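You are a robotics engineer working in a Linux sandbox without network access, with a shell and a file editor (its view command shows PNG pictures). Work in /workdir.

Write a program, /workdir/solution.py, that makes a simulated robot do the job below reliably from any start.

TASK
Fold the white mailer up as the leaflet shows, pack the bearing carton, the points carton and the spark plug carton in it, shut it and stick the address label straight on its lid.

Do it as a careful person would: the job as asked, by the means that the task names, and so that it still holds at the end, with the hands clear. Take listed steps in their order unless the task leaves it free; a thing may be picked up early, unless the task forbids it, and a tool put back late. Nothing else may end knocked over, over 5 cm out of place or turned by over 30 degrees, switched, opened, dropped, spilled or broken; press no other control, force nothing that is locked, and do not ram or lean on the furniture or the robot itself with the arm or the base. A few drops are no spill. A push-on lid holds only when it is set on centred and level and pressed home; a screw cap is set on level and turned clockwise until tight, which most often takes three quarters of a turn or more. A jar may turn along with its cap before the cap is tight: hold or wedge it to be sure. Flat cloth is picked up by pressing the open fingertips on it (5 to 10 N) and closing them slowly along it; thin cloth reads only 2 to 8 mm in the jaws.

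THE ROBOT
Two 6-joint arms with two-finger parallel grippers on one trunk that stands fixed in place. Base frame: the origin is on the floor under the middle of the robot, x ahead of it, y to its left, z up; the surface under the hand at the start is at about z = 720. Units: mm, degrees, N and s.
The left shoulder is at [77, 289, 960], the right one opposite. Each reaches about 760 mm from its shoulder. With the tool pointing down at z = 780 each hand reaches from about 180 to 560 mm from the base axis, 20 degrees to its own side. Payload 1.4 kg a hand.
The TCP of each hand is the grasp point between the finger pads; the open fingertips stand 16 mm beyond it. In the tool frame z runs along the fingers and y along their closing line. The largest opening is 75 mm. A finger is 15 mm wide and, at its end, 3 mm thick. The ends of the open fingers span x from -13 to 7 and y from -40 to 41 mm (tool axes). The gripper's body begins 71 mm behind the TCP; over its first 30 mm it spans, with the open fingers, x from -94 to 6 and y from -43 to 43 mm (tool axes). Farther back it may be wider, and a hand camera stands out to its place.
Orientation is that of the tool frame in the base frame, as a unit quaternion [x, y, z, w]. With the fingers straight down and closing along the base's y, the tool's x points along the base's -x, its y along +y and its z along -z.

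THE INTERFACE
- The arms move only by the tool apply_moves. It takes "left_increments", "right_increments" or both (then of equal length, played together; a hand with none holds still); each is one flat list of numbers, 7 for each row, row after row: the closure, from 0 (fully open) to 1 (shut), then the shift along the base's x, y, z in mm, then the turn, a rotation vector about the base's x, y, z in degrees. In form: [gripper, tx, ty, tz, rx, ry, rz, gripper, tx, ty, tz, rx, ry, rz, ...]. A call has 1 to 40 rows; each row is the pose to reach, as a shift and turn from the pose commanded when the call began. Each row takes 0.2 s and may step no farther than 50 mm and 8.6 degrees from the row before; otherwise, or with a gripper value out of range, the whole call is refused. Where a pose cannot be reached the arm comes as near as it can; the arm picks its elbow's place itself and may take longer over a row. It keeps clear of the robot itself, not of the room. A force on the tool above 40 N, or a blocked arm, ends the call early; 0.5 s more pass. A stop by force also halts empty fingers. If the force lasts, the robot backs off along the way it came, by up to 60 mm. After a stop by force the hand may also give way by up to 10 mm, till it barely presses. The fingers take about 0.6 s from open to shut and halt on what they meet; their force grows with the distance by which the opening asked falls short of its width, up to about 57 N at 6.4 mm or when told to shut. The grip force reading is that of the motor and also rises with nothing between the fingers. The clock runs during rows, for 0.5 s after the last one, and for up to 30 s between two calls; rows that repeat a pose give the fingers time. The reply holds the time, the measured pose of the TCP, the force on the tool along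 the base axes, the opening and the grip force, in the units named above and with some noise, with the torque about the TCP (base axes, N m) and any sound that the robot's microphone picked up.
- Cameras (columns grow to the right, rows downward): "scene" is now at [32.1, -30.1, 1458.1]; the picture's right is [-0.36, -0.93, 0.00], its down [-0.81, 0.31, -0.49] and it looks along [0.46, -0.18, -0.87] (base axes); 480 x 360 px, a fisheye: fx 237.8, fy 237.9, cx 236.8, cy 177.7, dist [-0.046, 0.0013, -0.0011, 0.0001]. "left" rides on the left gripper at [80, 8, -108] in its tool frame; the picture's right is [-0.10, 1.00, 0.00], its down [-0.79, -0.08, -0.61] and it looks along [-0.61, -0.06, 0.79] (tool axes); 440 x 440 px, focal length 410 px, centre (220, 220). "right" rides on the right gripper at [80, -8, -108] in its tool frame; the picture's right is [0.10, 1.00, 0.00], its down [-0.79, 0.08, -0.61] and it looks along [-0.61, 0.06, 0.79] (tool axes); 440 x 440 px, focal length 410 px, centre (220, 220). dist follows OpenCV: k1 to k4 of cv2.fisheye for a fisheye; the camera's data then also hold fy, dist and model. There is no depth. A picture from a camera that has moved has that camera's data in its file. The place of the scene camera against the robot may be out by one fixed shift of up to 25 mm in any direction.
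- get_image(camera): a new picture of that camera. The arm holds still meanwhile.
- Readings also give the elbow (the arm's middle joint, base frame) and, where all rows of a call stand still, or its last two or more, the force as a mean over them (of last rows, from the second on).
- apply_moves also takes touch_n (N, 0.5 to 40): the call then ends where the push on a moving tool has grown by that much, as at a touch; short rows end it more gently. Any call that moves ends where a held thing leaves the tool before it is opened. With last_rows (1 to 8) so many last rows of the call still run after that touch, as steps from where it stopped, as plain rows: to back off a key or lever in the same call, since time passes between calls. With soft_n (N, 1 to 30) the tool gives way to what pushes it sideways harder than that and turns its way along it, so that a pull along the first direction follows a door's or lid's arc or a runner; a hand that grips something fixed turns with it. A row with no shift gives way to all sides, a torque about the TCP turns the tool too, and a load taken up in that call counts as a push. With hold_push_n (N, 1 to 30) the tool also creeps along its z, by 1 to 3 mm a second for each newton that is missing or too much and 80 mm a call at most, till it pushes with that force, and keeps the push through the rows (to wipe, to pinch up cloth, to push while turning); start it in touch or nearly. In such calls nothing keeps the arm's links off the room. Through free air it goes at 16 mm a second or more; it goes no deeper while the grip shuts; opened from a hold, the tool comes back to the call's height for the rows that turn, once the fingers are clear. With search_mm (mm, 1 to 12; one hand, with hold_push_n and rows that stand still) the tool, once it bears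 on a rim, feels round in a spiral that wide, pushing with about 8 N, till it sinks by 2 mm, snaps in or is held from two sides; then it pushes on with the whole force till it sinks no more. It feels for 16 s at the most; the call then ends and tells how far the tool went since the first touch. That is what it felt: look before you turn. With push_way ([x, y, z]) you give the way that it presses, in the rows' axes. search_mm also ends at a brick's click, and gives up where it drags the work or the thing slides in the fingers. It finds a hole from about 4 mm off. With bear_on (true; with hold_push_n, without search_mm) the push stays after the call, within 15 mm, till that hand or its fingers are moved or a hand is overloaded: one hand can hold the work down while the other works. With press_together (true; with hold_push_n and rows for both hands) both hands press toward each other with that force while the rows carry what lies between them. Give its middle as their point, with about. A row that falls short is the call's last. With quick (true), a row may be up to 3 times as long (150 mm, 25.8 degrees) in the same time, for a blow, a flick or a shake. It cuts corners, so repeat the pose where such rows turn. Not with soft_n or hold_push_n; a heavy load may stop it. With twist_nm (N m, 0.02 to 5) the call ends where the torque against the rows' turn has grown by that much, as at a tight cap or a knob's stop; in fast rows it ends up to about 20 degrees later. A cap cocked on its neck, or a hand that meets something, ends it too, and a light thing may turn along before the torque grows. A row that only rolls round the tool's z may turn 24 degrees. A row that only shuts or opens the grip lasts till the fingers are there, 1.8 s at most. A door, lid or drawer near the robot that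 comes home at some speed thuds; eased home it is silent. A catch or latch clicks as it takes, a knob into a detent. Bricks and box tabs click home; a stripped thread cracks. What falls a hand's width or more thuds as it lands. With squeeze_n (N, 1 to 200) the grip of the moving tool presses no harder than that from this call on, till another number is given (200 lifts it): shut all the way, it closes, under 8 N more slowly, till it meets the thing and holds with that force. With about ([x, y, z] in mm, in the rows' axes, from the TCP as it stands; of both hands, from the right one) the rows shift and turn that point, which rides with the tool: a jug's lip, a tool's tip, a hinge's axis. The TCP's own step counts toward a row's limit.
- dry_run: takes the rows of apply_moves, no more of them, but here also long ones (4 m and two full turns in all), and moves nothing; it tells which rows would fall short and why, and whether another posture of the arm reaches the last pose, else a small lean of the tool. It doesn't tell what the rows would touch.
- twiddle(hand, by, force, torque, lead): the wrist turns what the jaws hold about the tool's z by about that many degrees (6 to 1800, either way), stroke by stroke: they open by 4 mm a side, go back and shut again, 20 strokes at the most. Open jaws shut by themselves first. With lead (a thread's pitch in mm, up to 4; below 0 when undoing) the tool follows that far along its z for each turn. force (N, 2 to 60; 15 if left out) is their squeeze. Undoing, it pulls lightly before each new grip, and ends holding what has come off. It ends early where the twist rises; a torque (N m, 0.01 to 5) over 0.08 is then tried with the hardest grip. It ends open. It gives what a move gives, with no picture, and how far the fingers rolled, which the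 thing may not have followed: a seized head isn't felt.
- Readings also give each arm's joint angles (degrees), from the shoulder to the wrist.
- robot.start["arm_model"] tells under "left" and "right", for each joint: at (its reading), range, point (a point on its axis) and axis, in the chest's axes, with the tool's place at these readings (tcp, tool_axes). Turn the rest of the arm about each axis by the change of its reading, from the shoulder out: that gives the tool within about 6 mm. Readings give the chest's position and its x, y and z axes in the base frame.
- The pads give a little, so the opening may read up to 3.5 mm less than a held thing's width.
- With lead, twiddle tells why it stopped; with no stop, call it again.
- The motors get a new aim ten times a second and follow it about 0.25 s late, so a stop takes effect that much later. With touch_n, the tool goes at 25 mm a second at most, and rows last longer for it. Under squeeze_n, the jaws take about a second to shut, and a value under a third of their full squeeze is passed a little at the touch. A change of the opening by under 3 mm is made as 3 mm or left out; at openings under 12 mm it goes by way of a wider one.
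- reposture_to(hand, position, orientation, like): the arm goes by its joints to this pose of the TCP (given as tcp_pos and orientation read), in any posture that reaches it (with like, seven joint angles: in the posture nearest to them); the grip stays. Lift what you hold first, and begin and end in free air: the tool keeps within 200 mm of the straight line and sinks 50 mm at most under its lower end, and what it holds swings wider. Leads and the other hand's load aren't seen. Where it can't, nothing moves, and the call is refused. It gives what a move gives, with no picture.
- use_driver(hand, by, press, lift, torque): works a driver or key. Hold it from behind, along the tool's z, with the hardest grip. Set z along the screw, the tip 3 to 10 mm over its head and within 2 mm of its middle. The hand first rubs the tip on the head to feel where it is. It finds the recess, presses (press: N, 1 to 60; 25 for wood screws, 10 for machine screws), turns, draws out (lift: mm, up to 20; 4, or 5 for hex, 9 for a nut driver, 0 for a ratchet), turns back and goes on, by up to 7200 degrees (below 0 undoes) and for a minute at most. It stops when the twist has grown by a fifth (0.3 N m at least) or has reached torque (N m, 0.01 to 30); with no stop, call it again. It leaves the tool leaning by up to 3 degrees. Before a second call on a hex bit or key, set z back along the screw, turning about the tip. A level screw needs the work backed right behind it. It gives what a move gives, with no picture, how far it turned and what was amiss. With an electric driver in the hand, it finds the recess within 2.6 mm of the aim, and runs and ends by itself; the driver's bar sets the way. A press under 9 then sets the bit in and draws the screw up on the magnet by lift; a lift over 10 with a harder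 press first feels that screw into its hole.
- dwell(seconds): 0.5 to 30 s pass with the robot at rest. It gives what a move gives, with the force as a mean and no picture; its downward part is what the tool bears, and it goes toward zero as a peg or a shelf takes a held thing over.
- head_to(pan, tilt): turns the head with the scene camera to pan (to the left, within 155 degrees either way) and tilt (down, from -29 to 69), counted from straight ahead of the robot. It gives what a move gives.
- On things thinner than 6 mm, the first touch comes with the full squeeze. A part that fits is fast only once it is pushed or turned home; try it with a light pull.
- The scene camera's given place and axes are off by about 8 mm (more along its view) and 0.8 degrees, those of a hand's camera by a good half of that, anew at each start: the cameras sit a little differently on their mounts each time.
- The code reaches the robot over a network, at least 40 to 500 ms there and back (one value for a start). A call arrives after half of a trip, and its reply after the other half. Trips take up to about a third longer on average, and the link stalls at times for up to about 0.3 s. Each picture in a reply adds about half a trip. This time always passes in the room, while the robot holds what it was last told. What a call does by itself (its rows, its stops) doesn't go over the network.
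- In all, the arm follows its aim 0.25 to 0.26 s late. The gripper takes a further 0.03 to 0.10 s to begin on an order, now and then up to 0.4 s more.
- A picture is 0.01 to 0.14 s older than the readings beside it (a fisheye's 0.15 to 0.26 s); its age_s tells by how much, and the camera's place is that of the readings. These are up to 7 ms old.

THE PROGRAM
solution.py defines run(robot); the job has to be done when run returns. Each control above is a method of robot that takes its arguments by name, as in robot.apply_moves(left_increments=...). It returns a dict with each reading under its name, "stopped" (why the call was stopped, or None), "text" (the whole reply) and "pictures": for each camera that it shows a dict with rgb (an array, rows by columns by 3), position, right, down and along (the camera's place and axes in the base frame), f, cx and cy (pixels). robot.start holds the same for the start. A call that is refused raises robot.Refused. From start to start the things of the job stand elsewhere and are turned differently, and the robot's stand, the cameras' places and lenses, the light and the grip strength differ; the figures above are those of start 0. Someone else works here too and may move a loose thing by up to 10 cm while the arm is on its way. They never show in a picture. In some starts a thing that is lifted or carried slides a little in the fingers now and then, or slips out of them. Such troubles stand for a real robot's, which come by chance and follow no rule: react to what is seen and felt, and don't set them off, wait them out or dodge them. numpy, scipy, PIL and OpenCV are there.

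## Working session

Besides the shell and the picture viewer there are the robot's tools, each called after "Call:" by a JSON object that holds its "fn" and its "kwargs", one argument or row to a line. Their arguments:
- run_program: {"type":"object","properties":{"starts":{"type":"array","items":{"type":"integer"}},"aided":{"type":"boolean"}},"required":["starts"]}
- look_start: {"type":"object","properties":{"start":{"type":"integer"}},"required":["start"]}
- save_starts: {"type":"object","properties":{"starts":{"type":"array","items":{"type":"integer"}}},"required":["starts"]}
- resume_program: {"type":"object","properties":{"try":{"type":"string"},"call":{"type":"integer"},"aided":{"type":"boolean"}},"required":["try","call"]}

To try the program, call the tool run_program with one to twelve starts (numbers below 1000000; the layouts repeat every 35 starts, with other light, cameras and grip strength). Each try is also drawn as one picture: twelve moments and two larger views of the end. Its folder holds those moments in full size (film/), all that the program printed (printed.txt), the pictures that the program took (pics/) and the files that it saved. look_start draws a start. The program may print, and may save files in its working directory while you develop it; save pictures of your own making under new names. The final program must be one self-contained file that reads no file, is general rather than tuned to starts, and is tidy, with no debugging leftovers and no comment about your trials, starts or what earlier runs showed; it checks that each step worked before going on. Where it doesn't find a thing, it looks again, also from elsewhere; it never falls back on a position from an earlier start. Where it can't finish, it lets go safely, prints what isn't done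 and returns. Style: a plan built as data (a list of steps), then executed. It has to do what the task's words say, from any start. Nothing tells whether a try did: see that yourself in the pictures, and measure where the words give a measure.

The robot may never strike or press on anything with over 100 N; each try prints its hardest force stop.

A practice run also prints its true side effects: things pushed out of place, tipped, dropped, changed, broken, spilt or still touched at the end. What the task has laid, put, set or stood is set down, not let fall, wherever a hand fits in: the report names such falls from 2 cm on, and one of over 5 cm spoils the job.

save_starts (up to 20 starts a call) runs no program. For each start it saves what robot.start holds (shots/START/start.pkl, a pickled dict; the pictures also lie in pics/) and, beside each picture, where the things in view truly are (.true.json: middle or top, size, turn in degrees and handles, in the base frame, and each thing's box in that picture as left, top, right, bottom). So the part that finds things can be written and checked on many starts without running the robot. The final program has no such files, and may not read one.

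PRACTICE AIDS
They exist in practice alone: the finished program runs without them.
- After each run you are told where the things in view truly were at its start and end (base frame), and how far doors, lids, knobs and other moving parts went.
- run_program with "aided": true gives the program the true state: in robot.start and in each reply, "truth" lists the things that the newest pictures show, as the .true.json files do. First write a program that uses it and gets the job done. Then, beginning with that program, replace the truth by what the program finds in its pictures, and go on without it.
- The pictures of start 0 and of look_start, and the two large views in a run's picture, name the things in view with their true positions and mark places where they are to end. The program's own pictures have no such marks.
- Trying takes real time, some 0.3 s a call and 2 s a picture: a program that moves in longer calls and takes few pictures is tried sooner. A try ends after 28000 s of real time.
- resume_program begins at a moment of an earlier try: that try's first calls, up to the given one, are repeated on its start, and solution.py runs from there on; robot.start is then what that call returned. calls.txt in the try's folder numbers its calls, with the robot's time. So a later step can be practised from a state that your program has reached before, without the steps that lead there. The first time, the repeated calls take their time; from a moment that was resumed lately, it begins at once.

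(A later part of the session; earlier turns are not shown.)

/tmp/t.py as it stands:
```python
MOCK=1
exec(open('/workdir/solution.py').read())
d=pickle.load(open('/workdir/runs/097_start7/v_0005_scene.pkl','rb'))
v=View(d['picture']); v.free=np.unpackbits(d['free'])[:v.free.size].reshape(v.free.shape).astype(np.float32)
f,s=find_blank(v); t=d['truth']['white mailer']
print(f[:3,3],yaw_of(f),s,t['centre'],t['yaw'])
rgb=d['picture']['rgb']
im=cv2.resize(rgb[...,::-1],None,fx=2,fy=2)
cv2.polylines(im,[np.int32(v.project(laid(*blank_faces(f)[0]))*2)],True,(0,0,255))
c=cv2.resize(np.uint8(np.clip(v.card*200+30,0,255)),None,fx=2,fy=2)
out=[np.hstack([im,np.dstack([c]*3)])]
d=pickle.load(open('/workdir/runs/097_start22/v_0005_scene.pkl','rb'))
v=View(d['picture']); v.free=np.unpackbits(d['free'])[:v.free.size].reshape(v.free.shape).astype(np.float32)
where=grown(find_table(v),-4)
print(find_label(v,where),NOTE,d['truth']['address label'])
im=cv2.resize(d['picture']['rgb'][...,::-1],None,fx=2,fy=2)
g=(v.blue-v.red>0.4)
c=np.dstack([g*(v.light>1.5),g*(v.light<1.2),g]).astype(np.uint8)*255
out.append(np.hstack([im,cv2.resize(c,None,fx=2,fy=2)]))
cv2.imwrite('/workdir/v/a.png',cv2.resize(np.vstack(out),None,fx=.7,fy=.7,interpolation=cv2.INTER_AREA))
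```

```bash
cd /workdir; cat src/b_box.py; cat src/k_plan.py; cat dev/t.py; cat dev/build.sh
```

```text
# ---------------------------------------------------------------- the mailer

def mirrored(half):
    return list(half) + [(-x, y) for x, y in half[::-1] if x]


def flipped(outline, sx=1, sy=1):
    return [(sx * x, sy * y) for x, y in outline[::sx * sy]]


def list_panels():
    """Each panel of the flat blank: its parent, a point of its crease, the way it runs from there, its outline."""
    panels = {
        "floor": (None, None, None, mirrored([(103.3, -61.5), (103.3, 61.5)])),
        "front": ("floor", (0, -61.5), (0, -1), mirrored(
            [(0, -111.5), (4, -112.3), (7.2, -114.5), (9.3, -118), (10, -122.3), (99.8, -122.3), (99.8, -61.5)])),
        "back": ("floor", (0, 61.5), (0, 1), mirrored([(99.8, 61.5), (99.8, 122.4)])),
        "lid": ("back", (0, 122.4), (0, 1), mirrored([(92, 122.4), (92, 242.4)])),
        "tuck": ("lid", (0, 242.4), (0, 1), mirrored(
            [(87.8, 242.4), (87.8, 277), (86.3, 283.5), (82, 290), (76, 294.8), (68, 297.3)]))}
    ear = [(99.8, 64.3), (153.7, 64.3), (157.6, 68), (157.6, 104.2), (133, 118.4), (99.8, 120.7)]
    for side, s in (("left", -1), ("right", 1)):
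        for name, parent, x, outline in (
                ("front ear", "front", 99.8, flipped(ear, 1, -1)), ("back ear", "back", 99.8, ear),
                ("outer", "floor", 103.3, [(103.3, -63.3), (164.3, -63.3), (164.3, 63.3), (103.3, 63.3)]),
                ("top", side + " outer", 164.3, [(164.3, -59), (171.1, -59), (171.1, 59), (164.3, 59)]),
                ("inner", side + " top", 171.1, [(171.1, -59), (230.3, -56), (230.3, 56), (171.1, 59)]),
                ("wing", "lid", 92, [(92, 123.5), (97, 123.5), (101, 126.7), (109, 130.6), (115.3, 135.3), (121.7, 141.5),
                                     (133.6, 157), (144.2, 176), (144.2, 217.7), (92, 235.8)])):
            panels[side + " " + name] = parent, (s * x, 0), (s, 0), flipped(outline, s)
    return panels


PANELS = list_panels()


def flat_crease(name):
    """A frame on a panel's crease in the flat blank: x runs out along the panel, z to the mailer's inside."""
    _, point, way, _ = PANELS[name]
    return shift(*point, CARD / 2) @ rz(np.degrees(np.arctan2(way[1], way[0])))


def folded(name, angles):
    """The pose that takes a panel's points from the flat blank to their place with the creases at these angles."""
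    if PANELS[name][0] is None:
        return np.eye(4)
    return crease(name, angles) @ ry(-angles.get(name, 0.0)) @ inv(flat_crease(name))


def crease(name, angles):
    """Where that frame of a panel's crease is with the other creases at these angles."""
    return folded(PANELS[name][0], angles) @ flat_crease(name)


# ---------------------------------------------------------------- the plan

class Step:
    """One step of the job: what to do, where the mailer lies for it, and how to tell that it worked.

    bends gives, for each crease that the step moves, its usual angle afterwards, and the least and most allowed.
    """

    def __init__(self, title, action, *arguments, bends=None, check=None, at=None, tries=3):
        self.title, self.action, self.arguments = title, action, arguments
        self.bends, self.check, self.at, self.tries = bends or {}, check, at, tries
        self.usual = {name: angles[0] for name, angles in self.bends.items()}

    def do(self, job):
        if self.at:
            bring(job, self.at)
        self.action(job, *self.arguments)
        job.angles.update(self.usual)
        if self.at or self.bends:
            job.locate(*self.bends)
        for name, (_, *limits) in self.bends.items():
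            if limits and not limits[0] <= job.angles[name] <= limits[1]:
                raise Failed("the %s stands at %.0f degrees" % (name, job.angles[name]))
        if self.check and not self.check(job, *self.arguments):
            raise Failed("it isn't seen to be done")


def look_round(job):
    job.rig.call("head_to", **HEAD)
    job.frame = job.sight_blank()[0]
    job.map_table()


def learn_errors(job, count):
    job.calibrate(count)
    job.map_table()


def side_steps(arm, station):
    side = arm.name
    return [Step("fold the %s ears in" % side, fold_ears, arm, at=station,
                 bends={side + " front ear": (92, 40, 120), side + " back ear": (92, 40, 120),
                        "front": (90, 74, 110), "back": (90, 74, 110)}),
            Step("roll the %s wall over" % side, fold_side, arm, at=station, tries=5,
                 bends={side + " outer": (90, 80, 100), side + " top": (80,), side + " inner": (100, 60, 160)})]


def make_plan(job):
    left, right = job.arms
    return [
        Step("find the things", look_round),
        Step("check the arms and cameras", learn_errors, 9),
        Step("lay the mailer ready", learn_errors, 7, at=NEAR),
        Step("lift the left wing's edge", prise_wing, left, at=NEAR, tries=6),
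        Step("lift the right wall's edge", prise_side, right, at=PRISING, tries=6),
        Step("lift the left wall's edge", prise_side, left, at=PRISING, tries=6),
        Step("lift the front wall's edge", prise_front, left, at=PRISING, tries=6),
        Step("fold the front wall up", fold_front, left, at=FLAT,
             bends={"left front ear": (-30,), "right front ear": (-30,), "front": (84, 68, 110)}),
        Step("fold the back wall up", fold_back, left, at=FLAT,
             bends={"left wing": (5,), "left back ear": (-20,), "right back ear": (-20,), "back": (85, 68, 110), "lid": (0,)}),
        *side_steps(left, LEFT_SIDE),
        *side_steps(right, RIGHT_SIDE),
        *[Step("pack the " + carton.name, pack, carton, at=SHUTTING, check=is_packed, tries=6) for carton in job.cartons],
        Step("fold the left wing in", fold_wing, left, at=SHUTTING, bends={"left wing": (103, 93, 160)}),
        Step("fold the right wing in", fold_wing, right, at=SHUTTING, bends={"right wing": (103, 93, 160)}),
        Step("fold the tuck in", fold_tuck, right, at=SHUTTING, tries=5),
        Step("shut the lid", shut_lid, right, at=SHUTTING, check=partial(lid_is_down, 62)),
        Step("press the lid home", press_lid, right, check=partial(lid_is_down, 84)),
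        Step("take the label", peel_label, right),
        Step("lay the label on the lid", stick_label, right, tries=6),
        Step("press the label down", rub_label, right, check=label_is_on)]


def let_go(job, for_good=False):
    """Brings both hands clear, whatever they were doing. A carton in the fingers is set down first; the label is
    kept unless it is for good."""
    keeper = job.right if job.pinch and not for_good else None
    acts = [job.relax]
    if job.held:
        acts += [partial(put_back, job)]
    if job.pinch and for_good:
        acts += [partial(leave_label, job, job.right)]
    for arm in sorted(job.arms, key=lambda arm: -arm.wanted[2, 3]):
        if arm is not keeper:
            acts += [partial(open_up, job, arm), partial(job.draw_back, arm, 70, speed=50)]
        acts += [partial(job.park, arm)]
    for act in acts:
        try:
            act()
        except (Failed, job.rig.robot.Refused):
            for arm in job.arms:
                arm.goal = arm.q.copy()
    job.held = None


def open_up(job, arm):
    arm.load = 0
    job.rig.grip(arm, min(arm.opening + 16, OPEN))


def carry_out(job, step):
    """Tries a step till it works. After a setback the hands let go, and the step goes on from what is then seen."""
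    before, disturbed = {name: job.angles.get(name, 0.0) for name in step.bends}, False
    for job.setbacks in range(step.tries):
        try:
            if disturbed and step.bends:
                job.locate(*step.bends, guesses=(before, step.usual))
            if not (disturbed and step.check and step.check(job, *step.arguments)):
                step.do(job)
            return True
        except (Failed, job.rig.robot.Refused) as trouble:
            print("Trouble as I tried to %s: %s." % (step.title, trouble))
            #@ if not globals().get('MOCK'): show(job,'trouble','scene','left','right')
            #@ if STRICT and not isinstance(trouble,Moved) and not re.search('slipped|in the fingers',str(trouble)): return False
            disturbed = disturbed or not isinstance(trouble, Moved)
            let_go(job)
    return False


def run(robot):
    job = Job(robot)
    plan = make_plan(job)
    for number, step in enumerate(plan):
        if not carry_out(job, step):
            if job.pinch:
                let_go(job, for_good=True)
            print("Not done: " + "; ".join(step.title for step in plan[number:]) + ".")
            return
    job.park()
    print("The mailer is folded, packed, shut and labelled.")
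def run(robot):
    MISS.update({0:90}); go(robot,20)
#!/bin/bash
cd /workdir; cat src/*.py dev/devlib.py dev/shape.py $1 | sed -E 's/^( *)#@ /\1/' > solution.py; python3 -m py_compile solution.py
```

```bash
cd /workdir; cat src/e_job.py
```

```text
# ---------------------------------------------------------------- the robot at the table

HEAD = dict(pan=0.0, tilt=58.0)
CREASES = {      # how far each kind may have sprung since it was last seen, and the angles that it may stand at
    "front": (4, 0, 100), "back": (4, 0, 100), "lid": (5, -60, 100), "tuck": (6, 0, 140), "ear": (10, -60, 100),
    "wing": (8, -30, 140), "inner": (6, 0, 110), "outer": (2, 0, 100), "top": (3, 0, 100)}


def face_points(faces, step=12.0):
    """Points on the edges of faces, and on the lines from there to their middles."""
    rims = [apply(T, np.vstack([edge_points(polygon, min(step, np.ptp(polygon, axis=0).max() - 1))[0],
                                np.c_[polygon, np.zeros(len(polygon))]])) for T, polygon in faces]
    return np.vstack([np.linspace(rim, rim.mean(0), 3, endpoint=False).reshape(-1, 3) for rim in rims])


def footprint(polygons):
    """The cells of the map that some outlines cover."""
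    mask = np.zeros(GRID.shape[:2], np.uint8)
    for polygon in polygons:
        cv2.fillPoly(mask, [np.round(cell(polygon) * 8).astype(np.int32)], 1, shift=3)
    return mask > 0


def laid(T, polygon):
    return apply(T, np.c_[polygon, np.zeros(len(polygon))])


def distance_to(cells):
    """A function that gives how far points lie from some cells of the map."""
    distances = PITCH * np.minimum(cv2.distanceTransform((~cells).astype(np.uint8), cv2.DIST_L2, 5), 200)
    return lambda points: sample(distances, cell(points))


class Job:
    """The robot, and what it knows of the things on the table."""

    def __init__(self, robot):
        self.rig = Rig(robot)
        self.left, self.right = self.arms = self.rig.arms
        self.survey = Survey(self.arms)
        self.masks = {}             # where each hand's open fingers leave its camera's view free
        self.frame = None           # the mailer's
        self.angles = {}            # of its creases that have been bent
        self.cartons = list_cartons()       # those that are still on the table
        self.label = None           # its frame on the feeder
        self.table = self.tall = self.clutter = np.zeros(GRID.shape[:2], bool)
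        self.scene = None, None     # the count of calls when the newest scene picture was taken, and that picture
        self.held = None            # the hand, the carton in it, the grasp and the carton's width there
        self.pinch = None           # while the label is in the fingers: their slant and the camera's side
        self.setbacks = 0           # how often the present step has failed
        self.firmer = {}            # for each hand and edge that has slipped, the factor on the next squeeze
        self.backdrop = 1.0         # where the scene camera has the bare table behind the mailer

    def other(self, arm):
        return self.right if arm is self.left else self.left

    def nearer(self, arm):
        """This arm or, if the mailer lies well over on the other one's side, that one."""
        return arm if self.frame[1, 3] * arm.side > -25 else self.other(arm)

    def overhang(self):
        """How far the lid, with its tuck folded, leans over the tray; 0 if it stands about upright."""
        lean = self.angles.get("lid", 0) + self.angles.get("back", 0) - 90
        return lean if lean > 8 and self.angles.get("tuck", 0) > 40 else 0

    # Looking

    def look(self, arm=None):
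        """A picture from an arm's camera or from the scene camera, with its corrected pose."""
        name = arm.name if arm else "scene"
        if not arm and self.scene[0] == self.rig.calls:
            return copy(self.scene[1])
        self.rig.wait()
        view = View(self.rig.call("get_image", camera=name)["pictures"][name])
        if arm:
            view.given, view.pose = arm.q, arm.camera(arm.q, arm.errors)
            view.free = self.masks.get(arm, view.free)
        else:
            view.given, view.pose = view.pose, view.pose @ nudge(self.survey.scene_error)
        for seen in self.arms:
            if seen is not arm:
                view.hide(*seen.body(seen.q, seen.opening))
        #@ log_view(self,view,name)
        if not arm:
            self.scene = self.rig.calls, view
        return copy(view)

    def locate(self, *unsure, guesses=({},)):
        """Finds the mailer anew, and the angles of its creases; those named may stand at any angle."""
        for _ in range(2):
            view = self.look()
            view.free = view.free * self.backdrop
            frame, angles, share = max((self.fit(view, self.frame, unsure, {**self.angles, **guess}) for guess in guesses),
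                                       key=lambda fit: fit[2])
            if share < 0.92:
                frame, angles, share = self.fit(view, frame, unsure, angles)
            if share < 0.85:
                other = seek(view, [(np.clip(2 * view.card, 0, 1), lambda T: mailer_faces(T, self.angles))],
                             self.frame, 126, range(-35, 36, 5), 6.0)
                frame, angles, share = max((frame, angles, share), self.fit(view, other, unsure), key=lambda fit: fit[2])
            #@ log_locate(self,frame,angles,share,unsure)
            if share > 0.55:
                self.frame, self.angles = frame, angles
                return
            self.park()
        raise Failed("the mailer isn't seen as it should be")

    def fit(self, view, frame, unsure, angles=None):
        angles = dict(angles or self.angles)
        for _ in range(2 if unsure else 1):
            for name in unsure:
                angles[name] = best_angle(view, frame, angles, name, np.arange(*CREASES[name.split()[-1]][1:], 8.0))
                angles[name] = best_angle(view, frame, angles, name, angles[name] + np.arange(-6, 7, 2.0))
            frame, angles, share = fit_mailer(view, frame, angles, {name: CREASES[name.split()[-1]][0] for name in angles})
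        return frame, angles, share

    def confirm(self, keep=0):
        """With a hand on its way to the mailer: checks that it still lies there. A change under keep is put down to
        the hand in the picture."""
        before = self.frame
        self.locate()
        if max(np.divide(gap(before, self.frame), (15, 6))) > 1:
            raise Moved("the mailer has been moved")
        if (np.multiply(gap(before, self.frame), (1, 2)) < keep).all():
            self.frame = before

    def find(self, finder, what):
        """Looks for a thing with the scene camera, then with the hands' cameras from round the table."""
        where = grown(self.table, -4)
        frame = finder(self.look(), where)
        if frame is None:
            self.park()
            frame = finder(self.look(), where)
        for arm in self.arms:
            for x, y, azimuth in ((330, 430, 60), (470, 400, 20), (420, 220, 0)):
                if frame is None:
                    self.swing_to(arm, Way(shift(x, y * arm.side, TABLE + 280) @ heading(azimuth * arm.side, 95, 180), OPEN))
                    frame = finder(self.look(arm), where)
            if frame is None:
                self.park(arm)
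        if frame is None:
            raise Failed("the %s isn't found" % what)
        return frame

    def map_table(self):
        """Finds the table and all that stands on it."""
        self.park()
        view = self.look()
        self.table = find_table(view)
        self.label = self.find(find_label, "label")
        for carton in self.cartons:
            carton.frame = self.find(carton.find, carton.name)
        loose = grown(view.cover(blank_faces(self.frame) + [f for c in self.cartons for f in c.faces(c.frame)]), 4)
        feeder = view.cover(feeder_faces(self.label) + label_faces(self.label))
        other = grown((view.foreign > 0.6) & ~loose & (view.free > 0), -1)
        self.tall = grown(grown(view.plan(other & ~grown(feeder, 4)) > 0.5, -2) & grown(self.table, -8), 3)
        self.clutter = self.tall | footprint(laid(*face) for face in feeder_faces(self.label) + label_faces(self.label))
        top = view.cover([(shift(z=TABLE), cv2.convexHull(np.float32(GRID[self.table][:, :2]))[:, 0])])
        self.backdrop = 1.0 - grown(other | (feeder > 0) | (top == 0), 2)
        #@ log_map(self,view)

    # Moving through free air

    def things(self, but=None):
        """The faces of the mailer, the feeder and the cartons on the table."""
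        faces = mailer_faces(self.frame, self.angles)[::2] if self.frame is not None else []
        if self.label is not None:
            faces += feeder_faces(self.label) + label_faces(self.label) + label_faces(shift(z=14) @ self.label)
        for carton in self.cartons:
            faces += carton.faces(carton.frame) if carton is not but and carton.frame is not None else []
        return faces

    def obstacles(self, but=None):
        faces, rim = self.things(but), GRID[self.tall & ~grown(self.tall, -1)][::3]
        walls = [rim + (0.15 * z, 0, TABLE + z) for z in range(10, 300, 30)]
        return cKDTree(np.vstack(walls + [face_points(faces) if faces else [UP]]))

    def clearance(self, arm, q, width, obstacles, load=0.0):
        """How far an arm, with a load of some radius in its fingers, keeps from the things, the table and the other arm."""
        middles, radii = arm.body(q, width)
        other = self.other(arm)
        others, sizes = other.body(other.goal, other.width)
        tip = arm.tip_at(q)[:3, 3]
        return min((obstacles.query(middles)[0] - radii).min(), (middles[:, 2] - radii).min() - TABLE,
                   (np.linalg.norm(middles[:, None] - others, axis=2) - radii[:, None] - sizes).min(),
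                   obstacles.query(tip)[0] - load)

    def swing_to(self, arm, way):
        """Takes a hand by its joints to a pose, over whatever stands between."""
        way, obstacles = as_way(way), self.obstacles(self.held and self.held[1])
        width = max(arm.width, way.width or 0)
        clear = lambda q: self.clearance(arm, q, width, obstacles, arm.load)
        end = arm.solve(way.tip)
        if arm.adrift and not arm.load and clear(arm.goal) > 30:
            self.rig.anchor(arm)
        ends, routes = [(arm.tip_at(q), clear(q)) for q in (arm.goal, end)], []
        needed = lambda q: min(16, *(room - 3 + 0.25 * gap(arm.tip_at(q), T)[0] for T, room in ends))
        for rise in (0, 25, 50, 90, 140, 200):
            level = min(arm.wanted[2, 3], way.tip[2, 3]) + rise
            try:
                route = [arm.solve(shift(z=max(level - T[2, 3], rise / 2)) @ T) for T in (arm.wanted, way.tip) if rise] + [end]
            except Failed:
                continue
            routes.append((min(clear(q) - needed(q) for a, b in zip([arm.goal] + route, route)
                               for q in np.linspace(a, b, 3 + int(np.abs(b - a).max() / 6))), route))
            if routes[-1][0] >= 0:
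                break
        route = max(routes, key=lambda found: found[0] - len(found[1]) * 0.1)[1]
        #@ spare=max(found[0] for found in routes)
        #@ if spare<0: print('   tight swing',arm.name,round(spare),way.tip[:3,3].round(),[round(e[1]) for e in ends])
        self.rig.move({arm: [Way(joints=q) for q in route[:-1]] + [Way(width=way.width, joints=end)]}, 120 if arm.load else 200)
        if arm.adrift and not arm.load and clear(end) > 30:
            self.rig.anchor(arm)

    def park(self, *arms):
        for arm in arms or sorted(self.arms, key=lambda arm: -arm.wanted[2, 3]):
            rest = tool((230, 500 * arm.side, 930), -UP, rotate(rz(45 * arm.side), (-1, 0, 0)))
            if gap(arm.wanted, rest)[0] > 5:
                self.swing_to(arm, rest)

    # Paths at the mailer are given in its frame and as for the left hand; the right hand mirrors them.

    def placed(self, paths):
        return {arm: [as_way(way).placed(self.frame, arm.side) for way in ways] for arm, ways in paths.items()}

    def handiest(self, arm, choices, ways_for):
        """The first of some choices whose ways a hand reaches with room to spare, or else the one with the most room."""
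        return max(choices, key=lambda choice: min(8, arm.room(*(way.tip for way in self.placed({arm: ways_for(choice)})[arm]))))

    def downward(self, arm, point, azimuth):
        """A steep heading, toward azimuth if it can be, with which a hand reaches a point of the mailer."""
        headings = [heading(a, dip, 180) for dip in (78, 64, 50) for a in (azimuth, 40)]
        return self.handiest(arm, headings, lambda T: [Way(shift(*point) @ shift(z=z) @ T) for z in (0, 40)])

    def move(self, arm, *ways, **options):
        self.rig.move(self.placed({arm: ways}), **options)

    def follow(self, arm, *ways, **options):
        self.rig.follow(self.placed({arm: ways}), **options)

    def swing(self, arm, way):
        self.swing_to(arm, self.placed({arm: [way]})[arm][0])

    def draw_back(self, arm, distance, **options):
        self.rig.move({arm: [SLACK, arm.wanted @ shift(z=-distance)]}, **options)

    def stand_off(self, *arms):
        """Takes hands to where they wait beside the mailer without hiding it."""
        for arm in arms:
            self.swing_to(arm, shift(330, np.clip(self.frame[1, 3], -40, 120) + 370 * arm.side, TABLE + 190)
                          @ heading(15 * arm.side, 80, 180))

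    def relax(self):
        """Takes the push off both hands, and leaves them where they are."""
        for arm in self.arms:
            arm.goal, arm.push, arm.extra = arm.q.copy(), np.zeros(6), np.zeros(3)
            self.rig.move({arm: [SLACK]})

    # Calibration

    def survey_poses(self, arm, count):
        """Varied poses, well over the table, from which a hand's camera sees the blank."""
        random, poses, obstacles = np.random.default_rng(len(self.survey.sightings)), [], self.obstacles()
        while len(poses) < count:
            T = rz(random.uniform(-80, 20) * arm.side) @ ry(180 - random.uniform(-20, 45)) @ rx(random.uniform(-25, 25))
            T = T @ rz(random.uniform(-100, 100))
            camera = T @ inv(TIP) @ arm.lens
            target = apply(self.frame, [random.uniform(-130, 130), random.uniform(-60, 170), 0])
            T[:3, 3] = target - rotate(camera, [0, -0.2, 1]) * random.uniform(230, 340) - camera[:3, 3]
            q, room = arm.exact(T)
            if room > 12 and camera[2, 2] < -0.55 and T[2, 3] > TABLE + 115 and T[0, 3] > 230:
                if self.clearance(arm, q, OPEN, obstacles) > 45:
                    poses.append(q)
        route = [arm.goal]
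        while poses:
            route.append(poses.pop(int(np.argmin([np.abs(q - route[-1]).max() for q in poses]))))
        return route[1:]

    def sight_blank(self):
        """Finds the flat blank with the scene camera."""
        self.park()
        view = self.look()
        frame, share = find_blank(view)
        if share < 0.55:
            raise Failed("the flat mailer isn't found")
        return frame, view

    def calibrate(self, count):
        """Learns the errors of the arms and cameras from pictures of the blank where it lies now."""
        survey = self.survey
        self.frame, scene = self.sight_blank()
        survey.places.append([*self.frame[:2, 3], yaw_of(self.frame)])
        survey.add(None, scene, scene.given, *match_blank(scene, self.frame, 3)[:2])
        for arm in self.arms:
            views = []
            for q in self.survey_poses(arm, count):
                self.swing_to(arm, Way(arm.tip_at(q), OPEN))
                views.append(self.look(arm))
            if gap(self.sight_blank()[0], on_table(*survey.places[-1]))[0] > 8:
                raise Moved("the mailer has been moved")
            if arm not in self.masks:
                tips, hand = find_tips(views)
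                survey.tips[arm], self.masks[arm] = (views[0], tips), 1.0 - grown(hand, 3).astype(np.float32)
            used = 0
            for view in views:
                view.free, view.pose = self.masks[arm], arm.camera(view.given, arm.errors)
                frame, information, share = match_blank(view, on_table(*survey.places[-1]), 45 if used < 3 else 15)
                if share > 0.7:
                    survey.add(arm, view, view.given, frame, information)
                    survey.solve()
                    used += 1
            #@ print('   cal',arm.name,used)
            if used < count / 2:
                raise Failed("the %s hand's camera doesn't see the blank well" % arm.name)
        self.frame = on_table(*survey.places[-1])
```

```bash
cd /workdir; cat dev/mock.py; grep -n "def fluff" -A22 dev/devlib.py; grep -n "def heading" -A10 src/a_geom.py;  grep -n "def tool" -A10 src/a_geom.py
```

```text
"""offline run of the plan with an ideal robot and ideal sight: mock.py layouts [first last] ; V=1 for clearances"""
import sys,os,time,numpy as np
sys.path.insert(0,'/workdir/dev'); os.makedirs('/tmp/mock',exist_ok=True); os.chdir('/tmp/mock')
from lay import layout
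G={'__name__':'sol'}; exec(compile(open(os.environ.get('SOL','/workdir/solution.py')).read(),'solution.py','exec'),G); globals().update({k:v for k,v in G.items() if not k.startswith('__') and k!='print'})
G['MOCK']=True; V=int(os.environ.get('V',0))
def call(s,control,**a):
    for arm in s.arms: arm.q=arm.goal.copy(); arm.opening=arm.width or (60 if any(f.name=="prise" for f in __import__("traceback").extract_stack()) else 2)
    s.heard+='click'; return {'stopped':None}
Rig.call=call; Rig.wait=lambda s,seconds=0:None; Rig.settle=lambda s,*a,**k:None
G['brief']=G['show']=G['save']=G['check_held']=G['log_view']=lambda *a,**k:None
Job.look=lambda s,arm=None:type('V',(),dict(foreign=None,light=0,free=1,project=lambda s,p:p,cover=lambda s,f:np.zeros((9,9))))(); G['is_white']=lambda *a:False; Carton.match=lambda s,v,f,*a,**k:(f,1); Job.locate=lambda s,*a,**k:None; Job.calibrate=lambda s,n:None; Job.map_table=lambda s:None; Job.sight_blank=lambda s:(s.frame,0)
Job.fit=lambda s,v,f,u:(f,{'lid':90},1); Job.find=lambda s,finder,what:s.label if what=='label' else finder.__self__.frame
Carton.find=lambda s,v,w:s.frame; Carton.note=0; G['fit_place']=lambda v,i,f,frame,rise=0:(frame,1); G['seek']=lambda v,p,f,*a:f; Carton.coloured=lambda *a:(1,0)
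G['sample']=(lambda f:lambda im,uv:f(im,uv) if np.ndim(im) else np.ones(uv.shape[:2],np.float32))(sample)
def links(side,q):
    P=chain(side,q)[1]
    return np.vstack([np.linspace(P[2],P[3],16),np.linspace(P[3],P[4],5)])
def cloud(side,q,w,fingers):
    p,n=hand_cloud(side,w); keep=np.ones(len(p),bool) if fingers else ~np.isin(n,('f1','f2'))
    return apply(chain(side,q)[0],p[keep]),n[keep]
def hgap(qa,wa,qb,wb,fingers):
    if np.linalg.norm((chain(1,qa)[0]-chain(-1,qb)[0])[:3,3])>480: return 999,''
    a,na=cloud(1,qa,wa,fingers); b,nb=cloud(-1,qb,wb,fingers); la,lb=links(1,qa),links(-1,qb); ta,tb=cKDTree(a),cKDTree(b)
    d,i=ta.query(b,distance_upper_bound=120); j=d.argmin(); out=[(d[j],na[min(i[j],len(a)-1)]+'/'+nb[j])]
    d,i=ta.query(lb); out.append((d.min()-35,na[i[d.argmin()]]+'/link')); d,i=tb.query(la); out.append((d.min()-35,'link/'+nb[i[d.argmin()]]))
    out.append((cKDTree(la).query(lb)[0].min()-70,'link/link'))
    return min(out)
_send=Rig.send; _move=G['_rmove']
BL=[]
def move(s,paths,speed=120.0,**o):
    BL.clear()
    before={arm:(arm.goal,arm.aim,arm.width) for arm in s.arms}; sent={}; n0=len(LEANS); trace={arm:[] for arm in s.arms}; give=Arm.give
    def g(arm,q,f):
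        if sys._getframe(1).f_code.co_name=='move': trace[arm].append(q); BL.append((round(40+6*max(1.3*np.linalg.norm(f[:3])-1.5,0)-12-gap(chain(arm.side,q)[0],chain(arm.side,q+give(arm,q,1.3*f))[0])[0]),arm.name[0],round(np.linalg.norm(f[:3]),1)))
        return give(arm,q,f)
    Arm.give=g; Rig.send=lambda s,aims,**o:sent.update(aims)
    try: _move(s,paths,speed,**o)
    finally: Arm.give=give; Rig.send=_send
    n=max(map(len,sent.values())); job=JOBS[0]; notes={}; gc=gw=gm=(999,'')
    things=[(c.name[:5],cKDTree(face_points(c.faces(c.frame),5))) for c in job.cartons]+[('feeder',cKDTree(face_points(feeder_faces(job.label),6)))]
    for k in sorted(set(range(0,n,max(1,n//int(os.environ.get("N",6)))))|{n-1}) if V else ():
        st=[(trace[a][k],*sent[a][k]) if a in sent else before[a] for a in s.arms]
        true=[x[0]+a.bent(x[0],a.errors) for a,x in zip(s.arms,st)]
        gc=min(gc,hgap(st[0][1],st[0][2],st[1][1],st[1][2],False)); gw=min(gw,hgap(true[0],st[0][2],true[1],st[1][2],True))
        if len(sent)==1:
            i=int(s.left in sent); gm=min(gm,(*hgap(st[0][i],st[0][2],st[1][1-i],st[1][2],False),k,n))
        for a,x in zip(s.arms,st):
            if a not in sent: continue
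            dq=np.abs(x[1]-x[0]).max()
            if dq>11: notes[a.name[0]+' LOAD']=min(notes.get(a.name[0]+' LOAD',(99,)),(-dq,''))
            p=apply(a.tip_at(x[0])@inv(TIP),hand_cloud(a.side,x[2])[0][::3])
            for nm,tree in things:
                d=tree.query(p,distance_upper_bound=9)[0].min()
                if d<8 and not any(f.name in('pick','set_down','pack','move_aside','put_down') and getattr(sys._getframe(i).f_locals.get('carton'),'name','')[:5]==nm for i,f in enumerate(__import__('traceback').extract_stack()[::-1])): notes[a.name[0]+' '+nm]=min(notes.get(a.name[0]+' '+nm,(99,)),(d,''))
            ang=getattr(job,'assume',None)
            if ang is not None and V>1:
                for c in clearances(a.side,a.tip_at(x[0]),x[2],ang((k+1)/n) if callable(ang) else ang,job.frame,near=6):
                    key,_,v=c.partition('='); key,_,at=key.partition('@'); key=a.name[0]+' '+key
                    if 'ROOM' not in key: notes[key]=min(notes.get(key,(99,)),(float(v.split()[0]) if v else 0,at))
    for a in sent: a.aim,a.width=sent[a][-1]
    call(s,'')
    t=' '.join((['MIX %.0f %s %d/%d'%gm] if gm[0]<30 else [])+['cmd %.0f %s'%gc]*int(gc[0]<25)+['true %.0f %s'%gw]*int(gw[0]<15)+['[%s%s %.0f]'%(k,'@'+v[1] if v[1] else '',v[0]) for k,v in notes.items()])
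    lean=max(LEANS[n0:],key=lambda l:l[1],default=('',0))
    if lean[1]>(5 if V else 10): t+=' lean %s %.0f'%lean
    if min(BL)[0]<8: t+=' BLOCK %d %s %s'%min(BL)
    if t: print('    %s:'%'/'.join('%s%d'%(f.name[:9],f.lineno) for f in __import__('traceback').extract_stack()[-4:] if f.filename=='solution.py' and f.name not in ('move','follow','swing','draw_back','swing_to')),t)
Rig.follow=lambda s,paths,most=6,speed=80,**o:move(s,paths,speed,**o)
Rig.move=move
_drag=drag; _shove=shove
def drag(job,T): print('    drag',T[:2,3].round(),round(yaw_of(T))); _drag(job,T)
def shove(job,a,T): print('    shove',a.name,T[:2,3].round(),round(yaw_of(T))); _shove(job,a,T)
G['drag']=drag; G['shove']=shove
_shut=shut_lid
def shut_lid(job,arm):
    if os.environ.get('REST'): job.angles.update(lid=float(os.environ['REST']),tuck=66); job.setbacks=1
    arm.grip_force=9; _shut(job,arm)
G['shut_lid']=shut_lid; G['lid_is_down']=lambda least,job,arm:job.angles['lid']>least
#MAIN
first,last=map(int,sys.argv[2:4]) if len(sys.argv)>3 else (0,99)
for n in eval('['+sys.argv[1]+']'):
    class R: start=pickle.load(open(f'/workdir/shots/{n}/start.pkl','rb')); Refused=KeyError
    job=Job(Spy(R())); JOBS[:]=[job]; T=layout(n); t0=time.time()
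    fr=lambda name,d,turn=0:on_table(*T[name]['centre'][:2],T[name]['yaw']+turn) if name in T else on_table(*d)
    job.frame=fr('white mailer',None); job.label=shift(z=75)@fr('address label',(560,-330,0),90)
    for c,d,turn in zip(job.cartons,((585,336,10),(520,-200,0),(600,420,0)),(0,90,0)): c.frame=fr(c.name,d,turn)
    edge=min([300]+[c.frame[0,3]-38 for c in job.cartons]+[job.frame[0,3]-110])
    job.table=(GRID[...,0]>edge)&(GRID[...,0]<1000)&(np.abs(GRID[...,1]-job.frame[1,3])<600)
    ex,e0,e1={27:(850,-150,250),16:(810,-200,200),17:(840,-200,200),15:(800,-300,130),6:(715,-90,380),12:(700,-230,200),13:(690,-220,130),14:(650,-250,130),20:(705,-70,360),25:(720,-100,300),11:(735,-200,250),33:(735,-100,300),23:(745,-150,250),10:(735,-200,280),32:(735,-100,300)}.get(n,(765,-300,300)); job.tall=(GRID[...,0]>ex)&(GRID[...,0]<950)&(GRID[...,1]>e0)&(GRID[...,1]<e1)
    job.clutter=footprint(laid(*f) for f in feeder_faces(job.label)+label_faces(job.label))|job.tall
    if os.path.exists('/workdir/dev/map_%d.pkl'%n): vars(job).update(pickle.load(open('/workdir/dev/map_%d.pkl'%n,'rb')))
    job.survey.tips={a:(View(R.start['pictures'][a.name]),0) for a in job.arms}
    job.park(); print('#### layout',n,[(round(P[0,3]),round(P[1,3]),round(yaw_of(P))) for s in STATIONS for P in [s.place(job)]])
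    for k,step in enumerate(make_plan(job)):
        if k>last: break
        job.assume=dict(job.angles)
        if k<first:
            job.angles.update({4:{"right inner":19},5:{"left inner":19},6:{"front":11},3:{"left wing":14},9:{"left front ear":92,"left back ear":92},11:{"right front ear":92,"right back ear":92}}.get(k,{}))
            if step.at: job.frame=step.at.place(job)
            if k>=19: job.angles.update(lid=75 if k==19 else 90,tuck=95)
            if k==2:
                for c,p in zip(job.cartons,((500,480,20),(340,-420,-20),(370,480,20))): c.frame=on_table(*p)
            if step.action is pack: job.cartons.remove(step.arguments[0])
            job.angles.update({m:u[0] for m,u in step.bends.items()}); continue
        if V: print('  ==',k,step.title)
        if os.environ.get('MOVE') and k==int(os.environ.get('AT',22)): job.frame=on_table(*eval(os.environ['MOVE']))
        LOADS.clear()
        try: step.do(job); os.environ.get('L') and print('  load',k,step.title,[max([l[1:] for l in LOADS if l[0]==n],default=0) for n in ('left','right')])
        except Failed as e: print('  FAILED',k,step.title,e,[(f.name,f.lineno) for f in __import__('traceback').extract_tb(e.__traceback__)][2:-1]); job.assume=None; let_go(job); job.angles.update({m:u[0] for m,u in step.bends.items()})
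    print('   %.0f s'%(time.time()-t0))
164:def fluff(job,arm,helper,pressing,backing,rest,K):
165-    job.move(helper, Way(shift(0, 14) @ backing().tip, push=(0, 0, 0)), backing(off=70))
166-    if MISS[job.setbacks]>50:
167-        P=lambda l,w=66: Way(pressing(l,w).tip@shift(z=-12),w,-3*UP)
168-        job.move(arm,P(50,arm.width),P(50,66))
169-        for lid in steps(50,MISS[job.setbacks],8):
170-            job.follow(arm,P(lid),most=2,speed=50); brief(job,'f%d'%lid,arm,'',*K)
171-        job.move(arm, SLACK, shift(z=80) @ P(lid).tip, speed=40)
172-    else: job.move(arm,SLACK); job.rig.grip(arm,70); job.draw_back(arm,50); brief(job,'let go',arm,'',*K)
173-    job.angles.update(lid=85, tuck=95); job.stand_off(arm, helper)
132:def heading(azimuth, dip, roll):
133-    """The fingers point toward azimuth and dip below level; at roll 0 the camera is over them."""
134-    return rz(azimuth) @ ry(90 + dip) @ rz(180 + roll)
135-
136-
137-def by_finger(T, toward, width):
138-    """The pose at which one finger, the one farthest toward the given way, has its tip where T has its origin."""
139-    return T @ shift(0, -np.sign(T[:3, 1] @ toward) * (width / 2 + 2), 0)
140-
141-
142-def between(x, table):
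123:def tool(point, along, camera_side):
124-    """The pose of the fingertips at point, with the fingers running along the given direction."""
125-    z = unit(along)
126-    x = unit(np.asarray(camera_side, float) - z * np.dot(camera_side, z))
127-    T = shift(*point)
128-    T[:3, :3] = np.c_[x, np.cross(z, x), z]
129-    return T
130-
131-
132-def heading(azimuth, dip, roll):
133-    """The fingers point toward azimuth and dip below level; at roll 0 the camera is over them."""
```

```bash
cd /workdir; grep -n "def list_cartons" -B2 -A16 src/*.py | cut -c1-170; grep -n "def clearances" -A45 dev/devlib.py dev/shape.py | cut -c1-200 | head -80; grep -n "def hand_cloud" -A22 dev/*.py | cut -c1-200
```

```text
src/c_see.py-314-
src/c_see.py-315-
src/c_see.py:316:def list_cartons():
src/c_see.py-317-    return [Carton("bearing carton", (52, 52, 18), is_blue, (-22, 28), 48, -0.1),
src/c_see.py-318-            Carton("points carton", (40, 60, 20), is_red, (-22, -26), 65, 0.18),
src/c_see.py-319-            Carton("spark plug carton", (88, 24, 24), is_yellow, (41, 2), 58, 0)]
src/c_see.py-320-
src/c_see.py-321-
src/c_see.py-322-def find_label(view, where):
src/c_see.py-323-    """The frame of the label on its feeder, or None."""
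src/c_see.py-324-    grey = (view.blue - view.red > 0.4) * view.free
src/c_see.py-325-    white, dark = (view.plan(grey * shade, FEEDER[2]) * where for shade in (view.light > 1.5, view.light < 1.2))
src/c_see.py-326-    score, place = peak((blur(white, 4) - blur(white, 14)) * blur(dark, 10))
src/c_see.py-327-    #@ NOTE[:]=score,
src/c_see.py-328-    if score < 0.08:
src/c_see.py-329-        return None
src/c_see.py-330-    light = np.minimum(view.light / 2.2, 1)
src/c_see.py-331-    frame = seek(view, [(light, label_faces), (view.foreign, feeder_faces)], shift(*place[:2], TABLE + FEEDER[2]), 24,
src/c_see.py-332-                 range(-90, 91, 6), 3.0)
dev/shape.py:39:def clearances(side,tip,width,ang,B,skip=(),near=12):
dev/shape.py-40-    """hand (tip pose in the base frame) against panels, table, deck"""
dev/shape.py-41-    if not _PP: _PP.update({n:_panelpts(n) for n in PANELS})
dev/shape.py-42-    p,names=hand_cloud(side,width); p=apply(tip@inv(TIP),p); wc=wrist_cloud(side,joints_for(side,tip@inv(TIP))[0]); p=np.vstack([p,wc]); names=np.r_[names,['wrist']*len(wc)]; tree=cKDT
dev/shape.py-43-    for n in PANELS:
dev/shape.py-44-        if n in skip: continue
dev/shape.py-45-        d,i=tree.query(apply(folded(n,ang),_PP[n]),distance_upper_bound=near+2); j=d.argmin()
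dev/shape.py-46-        if d[j]<near:
dev/shape.py-47-            along=-apply(inv(tip),p[i[j]])[2]
dev/shape.py-48-            if not(along<20 and (abs(folded(n,ang)[2,2])>0.999 or n in TOUCH)): out.append('%s:%s@%.0f=%.0f'%(n,names[i[j]],along,d[j]-1.4))
dev/shape.py-49-    body=p[apply(inv(tip),p)[:,2]<-30]
dev/shape.py-50-    if body[:,2].min()<TABLE+near: out.append('table=%.0f'%(body[:,2].min()-TABLE))
dev/shape.py-51-    q,room=joints_for(side,tip@inv(TIP)); P=chain(side,q)[1]
dev/shape.py-52-    if room<10: out.append('ROOM=%.0f q=%s'%(room,q.round()))
dev/shape.py-53-    if (P[4][0]<205 and P[4][2]<975) or ((p[:,0]<165)&(p[:,2]>800)&(p[:,2]<920)).any(): out.append('DECK')
dev/shape.py-54-    return out
dev/shape.py:20:def hand_cloud(side,width):
dev/shape.py-21-    k=(side,round(width))
dev/shape.py-22-    if k not in _HP:
dev/shape.py-23-        d=hand_points(side,k[1]); _HP[k]=np.vstack(list(d.values())),np.concatenate([[n]*len(p) for n,p in d.items()])
dev/shape.py-24-    return _HP[k]
dev/shape.py-25-def hand_gap(Ta,wa,Tb,wb):
dev/shape.py-26-    a,na=hand_cloud(1,wa); b,nb=hand_cloud(-1,wb)
dev/shape.py-27-    d,i=cKDTree(apply(Ta,a)).query(apply(Tb,b)); j=d.argmin(); return d[j],na[i[j]],nb[j]
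dev/shape.py-28-def _panelpts(name,step=3):
dev/shape.py-29-    o=np.array(PANELS[name][3]); lo,hi=o.min(0),o.max(0)
dev/shape.py-30-    g=np.array([(x,y) for x in np.arange(lo[0],hi[0],step) for y in np.arange(lo[1],hi[1],step) if cv2.pointPolygonTest(o.astype(np.float32),(float(x),float(y)),False)>=0])
dev/shape.py-31-    g=np.vstack([g,edge_points(o,2)[0][:,:2]]); return np.c_[g,np.full(len(g),CARD/2)]
dev/shape.py-32-_PP={}; TOUCH=set()
dev/shape.py-33-_BLOCK=_hullpts(_box((-32,32),(-30,30),(25,95)),9); _LINK=_hullpts(_box((-100,-20),(-34,34),(-30,45)),10)
dev/shape.py-34-def wrist_cloud(side,q):
dev/shape.py-35-    """the wrist's motor block and the end of the forearm, in the base frame"""
dev/shape.py-36-    _,P,A=chain(side,q); z=A[4]*side; x=unit(P[4]-P[3]); T=shift(*P[4]); T[:3,:3]=np.c_[x,np.cross(z,x),z]
dev/shape.py-37-    u=unit(P[2]-P[3]); ring=np.array([30*(cos(a)*A[3]+sin(a)*np.cross(A[3],u)) for a in range(0,360,30)])
dev/shape.py-38-    return np.vstack([apply(T,_BLOCK),apply(T,_LINK),(P[3]+np.arange(0,200,12)[:,None,None]*u+ring).reshape(-1,3)])
dev/shape.py-39-def clearances(side,tip,width,ang,B,skip=(),near=12):
dev/shape.py-40-    """hand (tip pose in the base frame) against panels, table, deck"""
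dev/shape.py-41-    if not _PP: _PP.update({n:_panelpts(n) for n in PANELS})
dev/shape.py-42-    p,names=hand_cloud(side,width); p=apply(tip@inv(TIP),p); wc=wrist_cloud(side,joints_for(side,tip@inv(TIP))[0]); p=np.vstack([p,wc]); names=np.r_[names,['wrist']*len(wc)]; tree=cKDT
```

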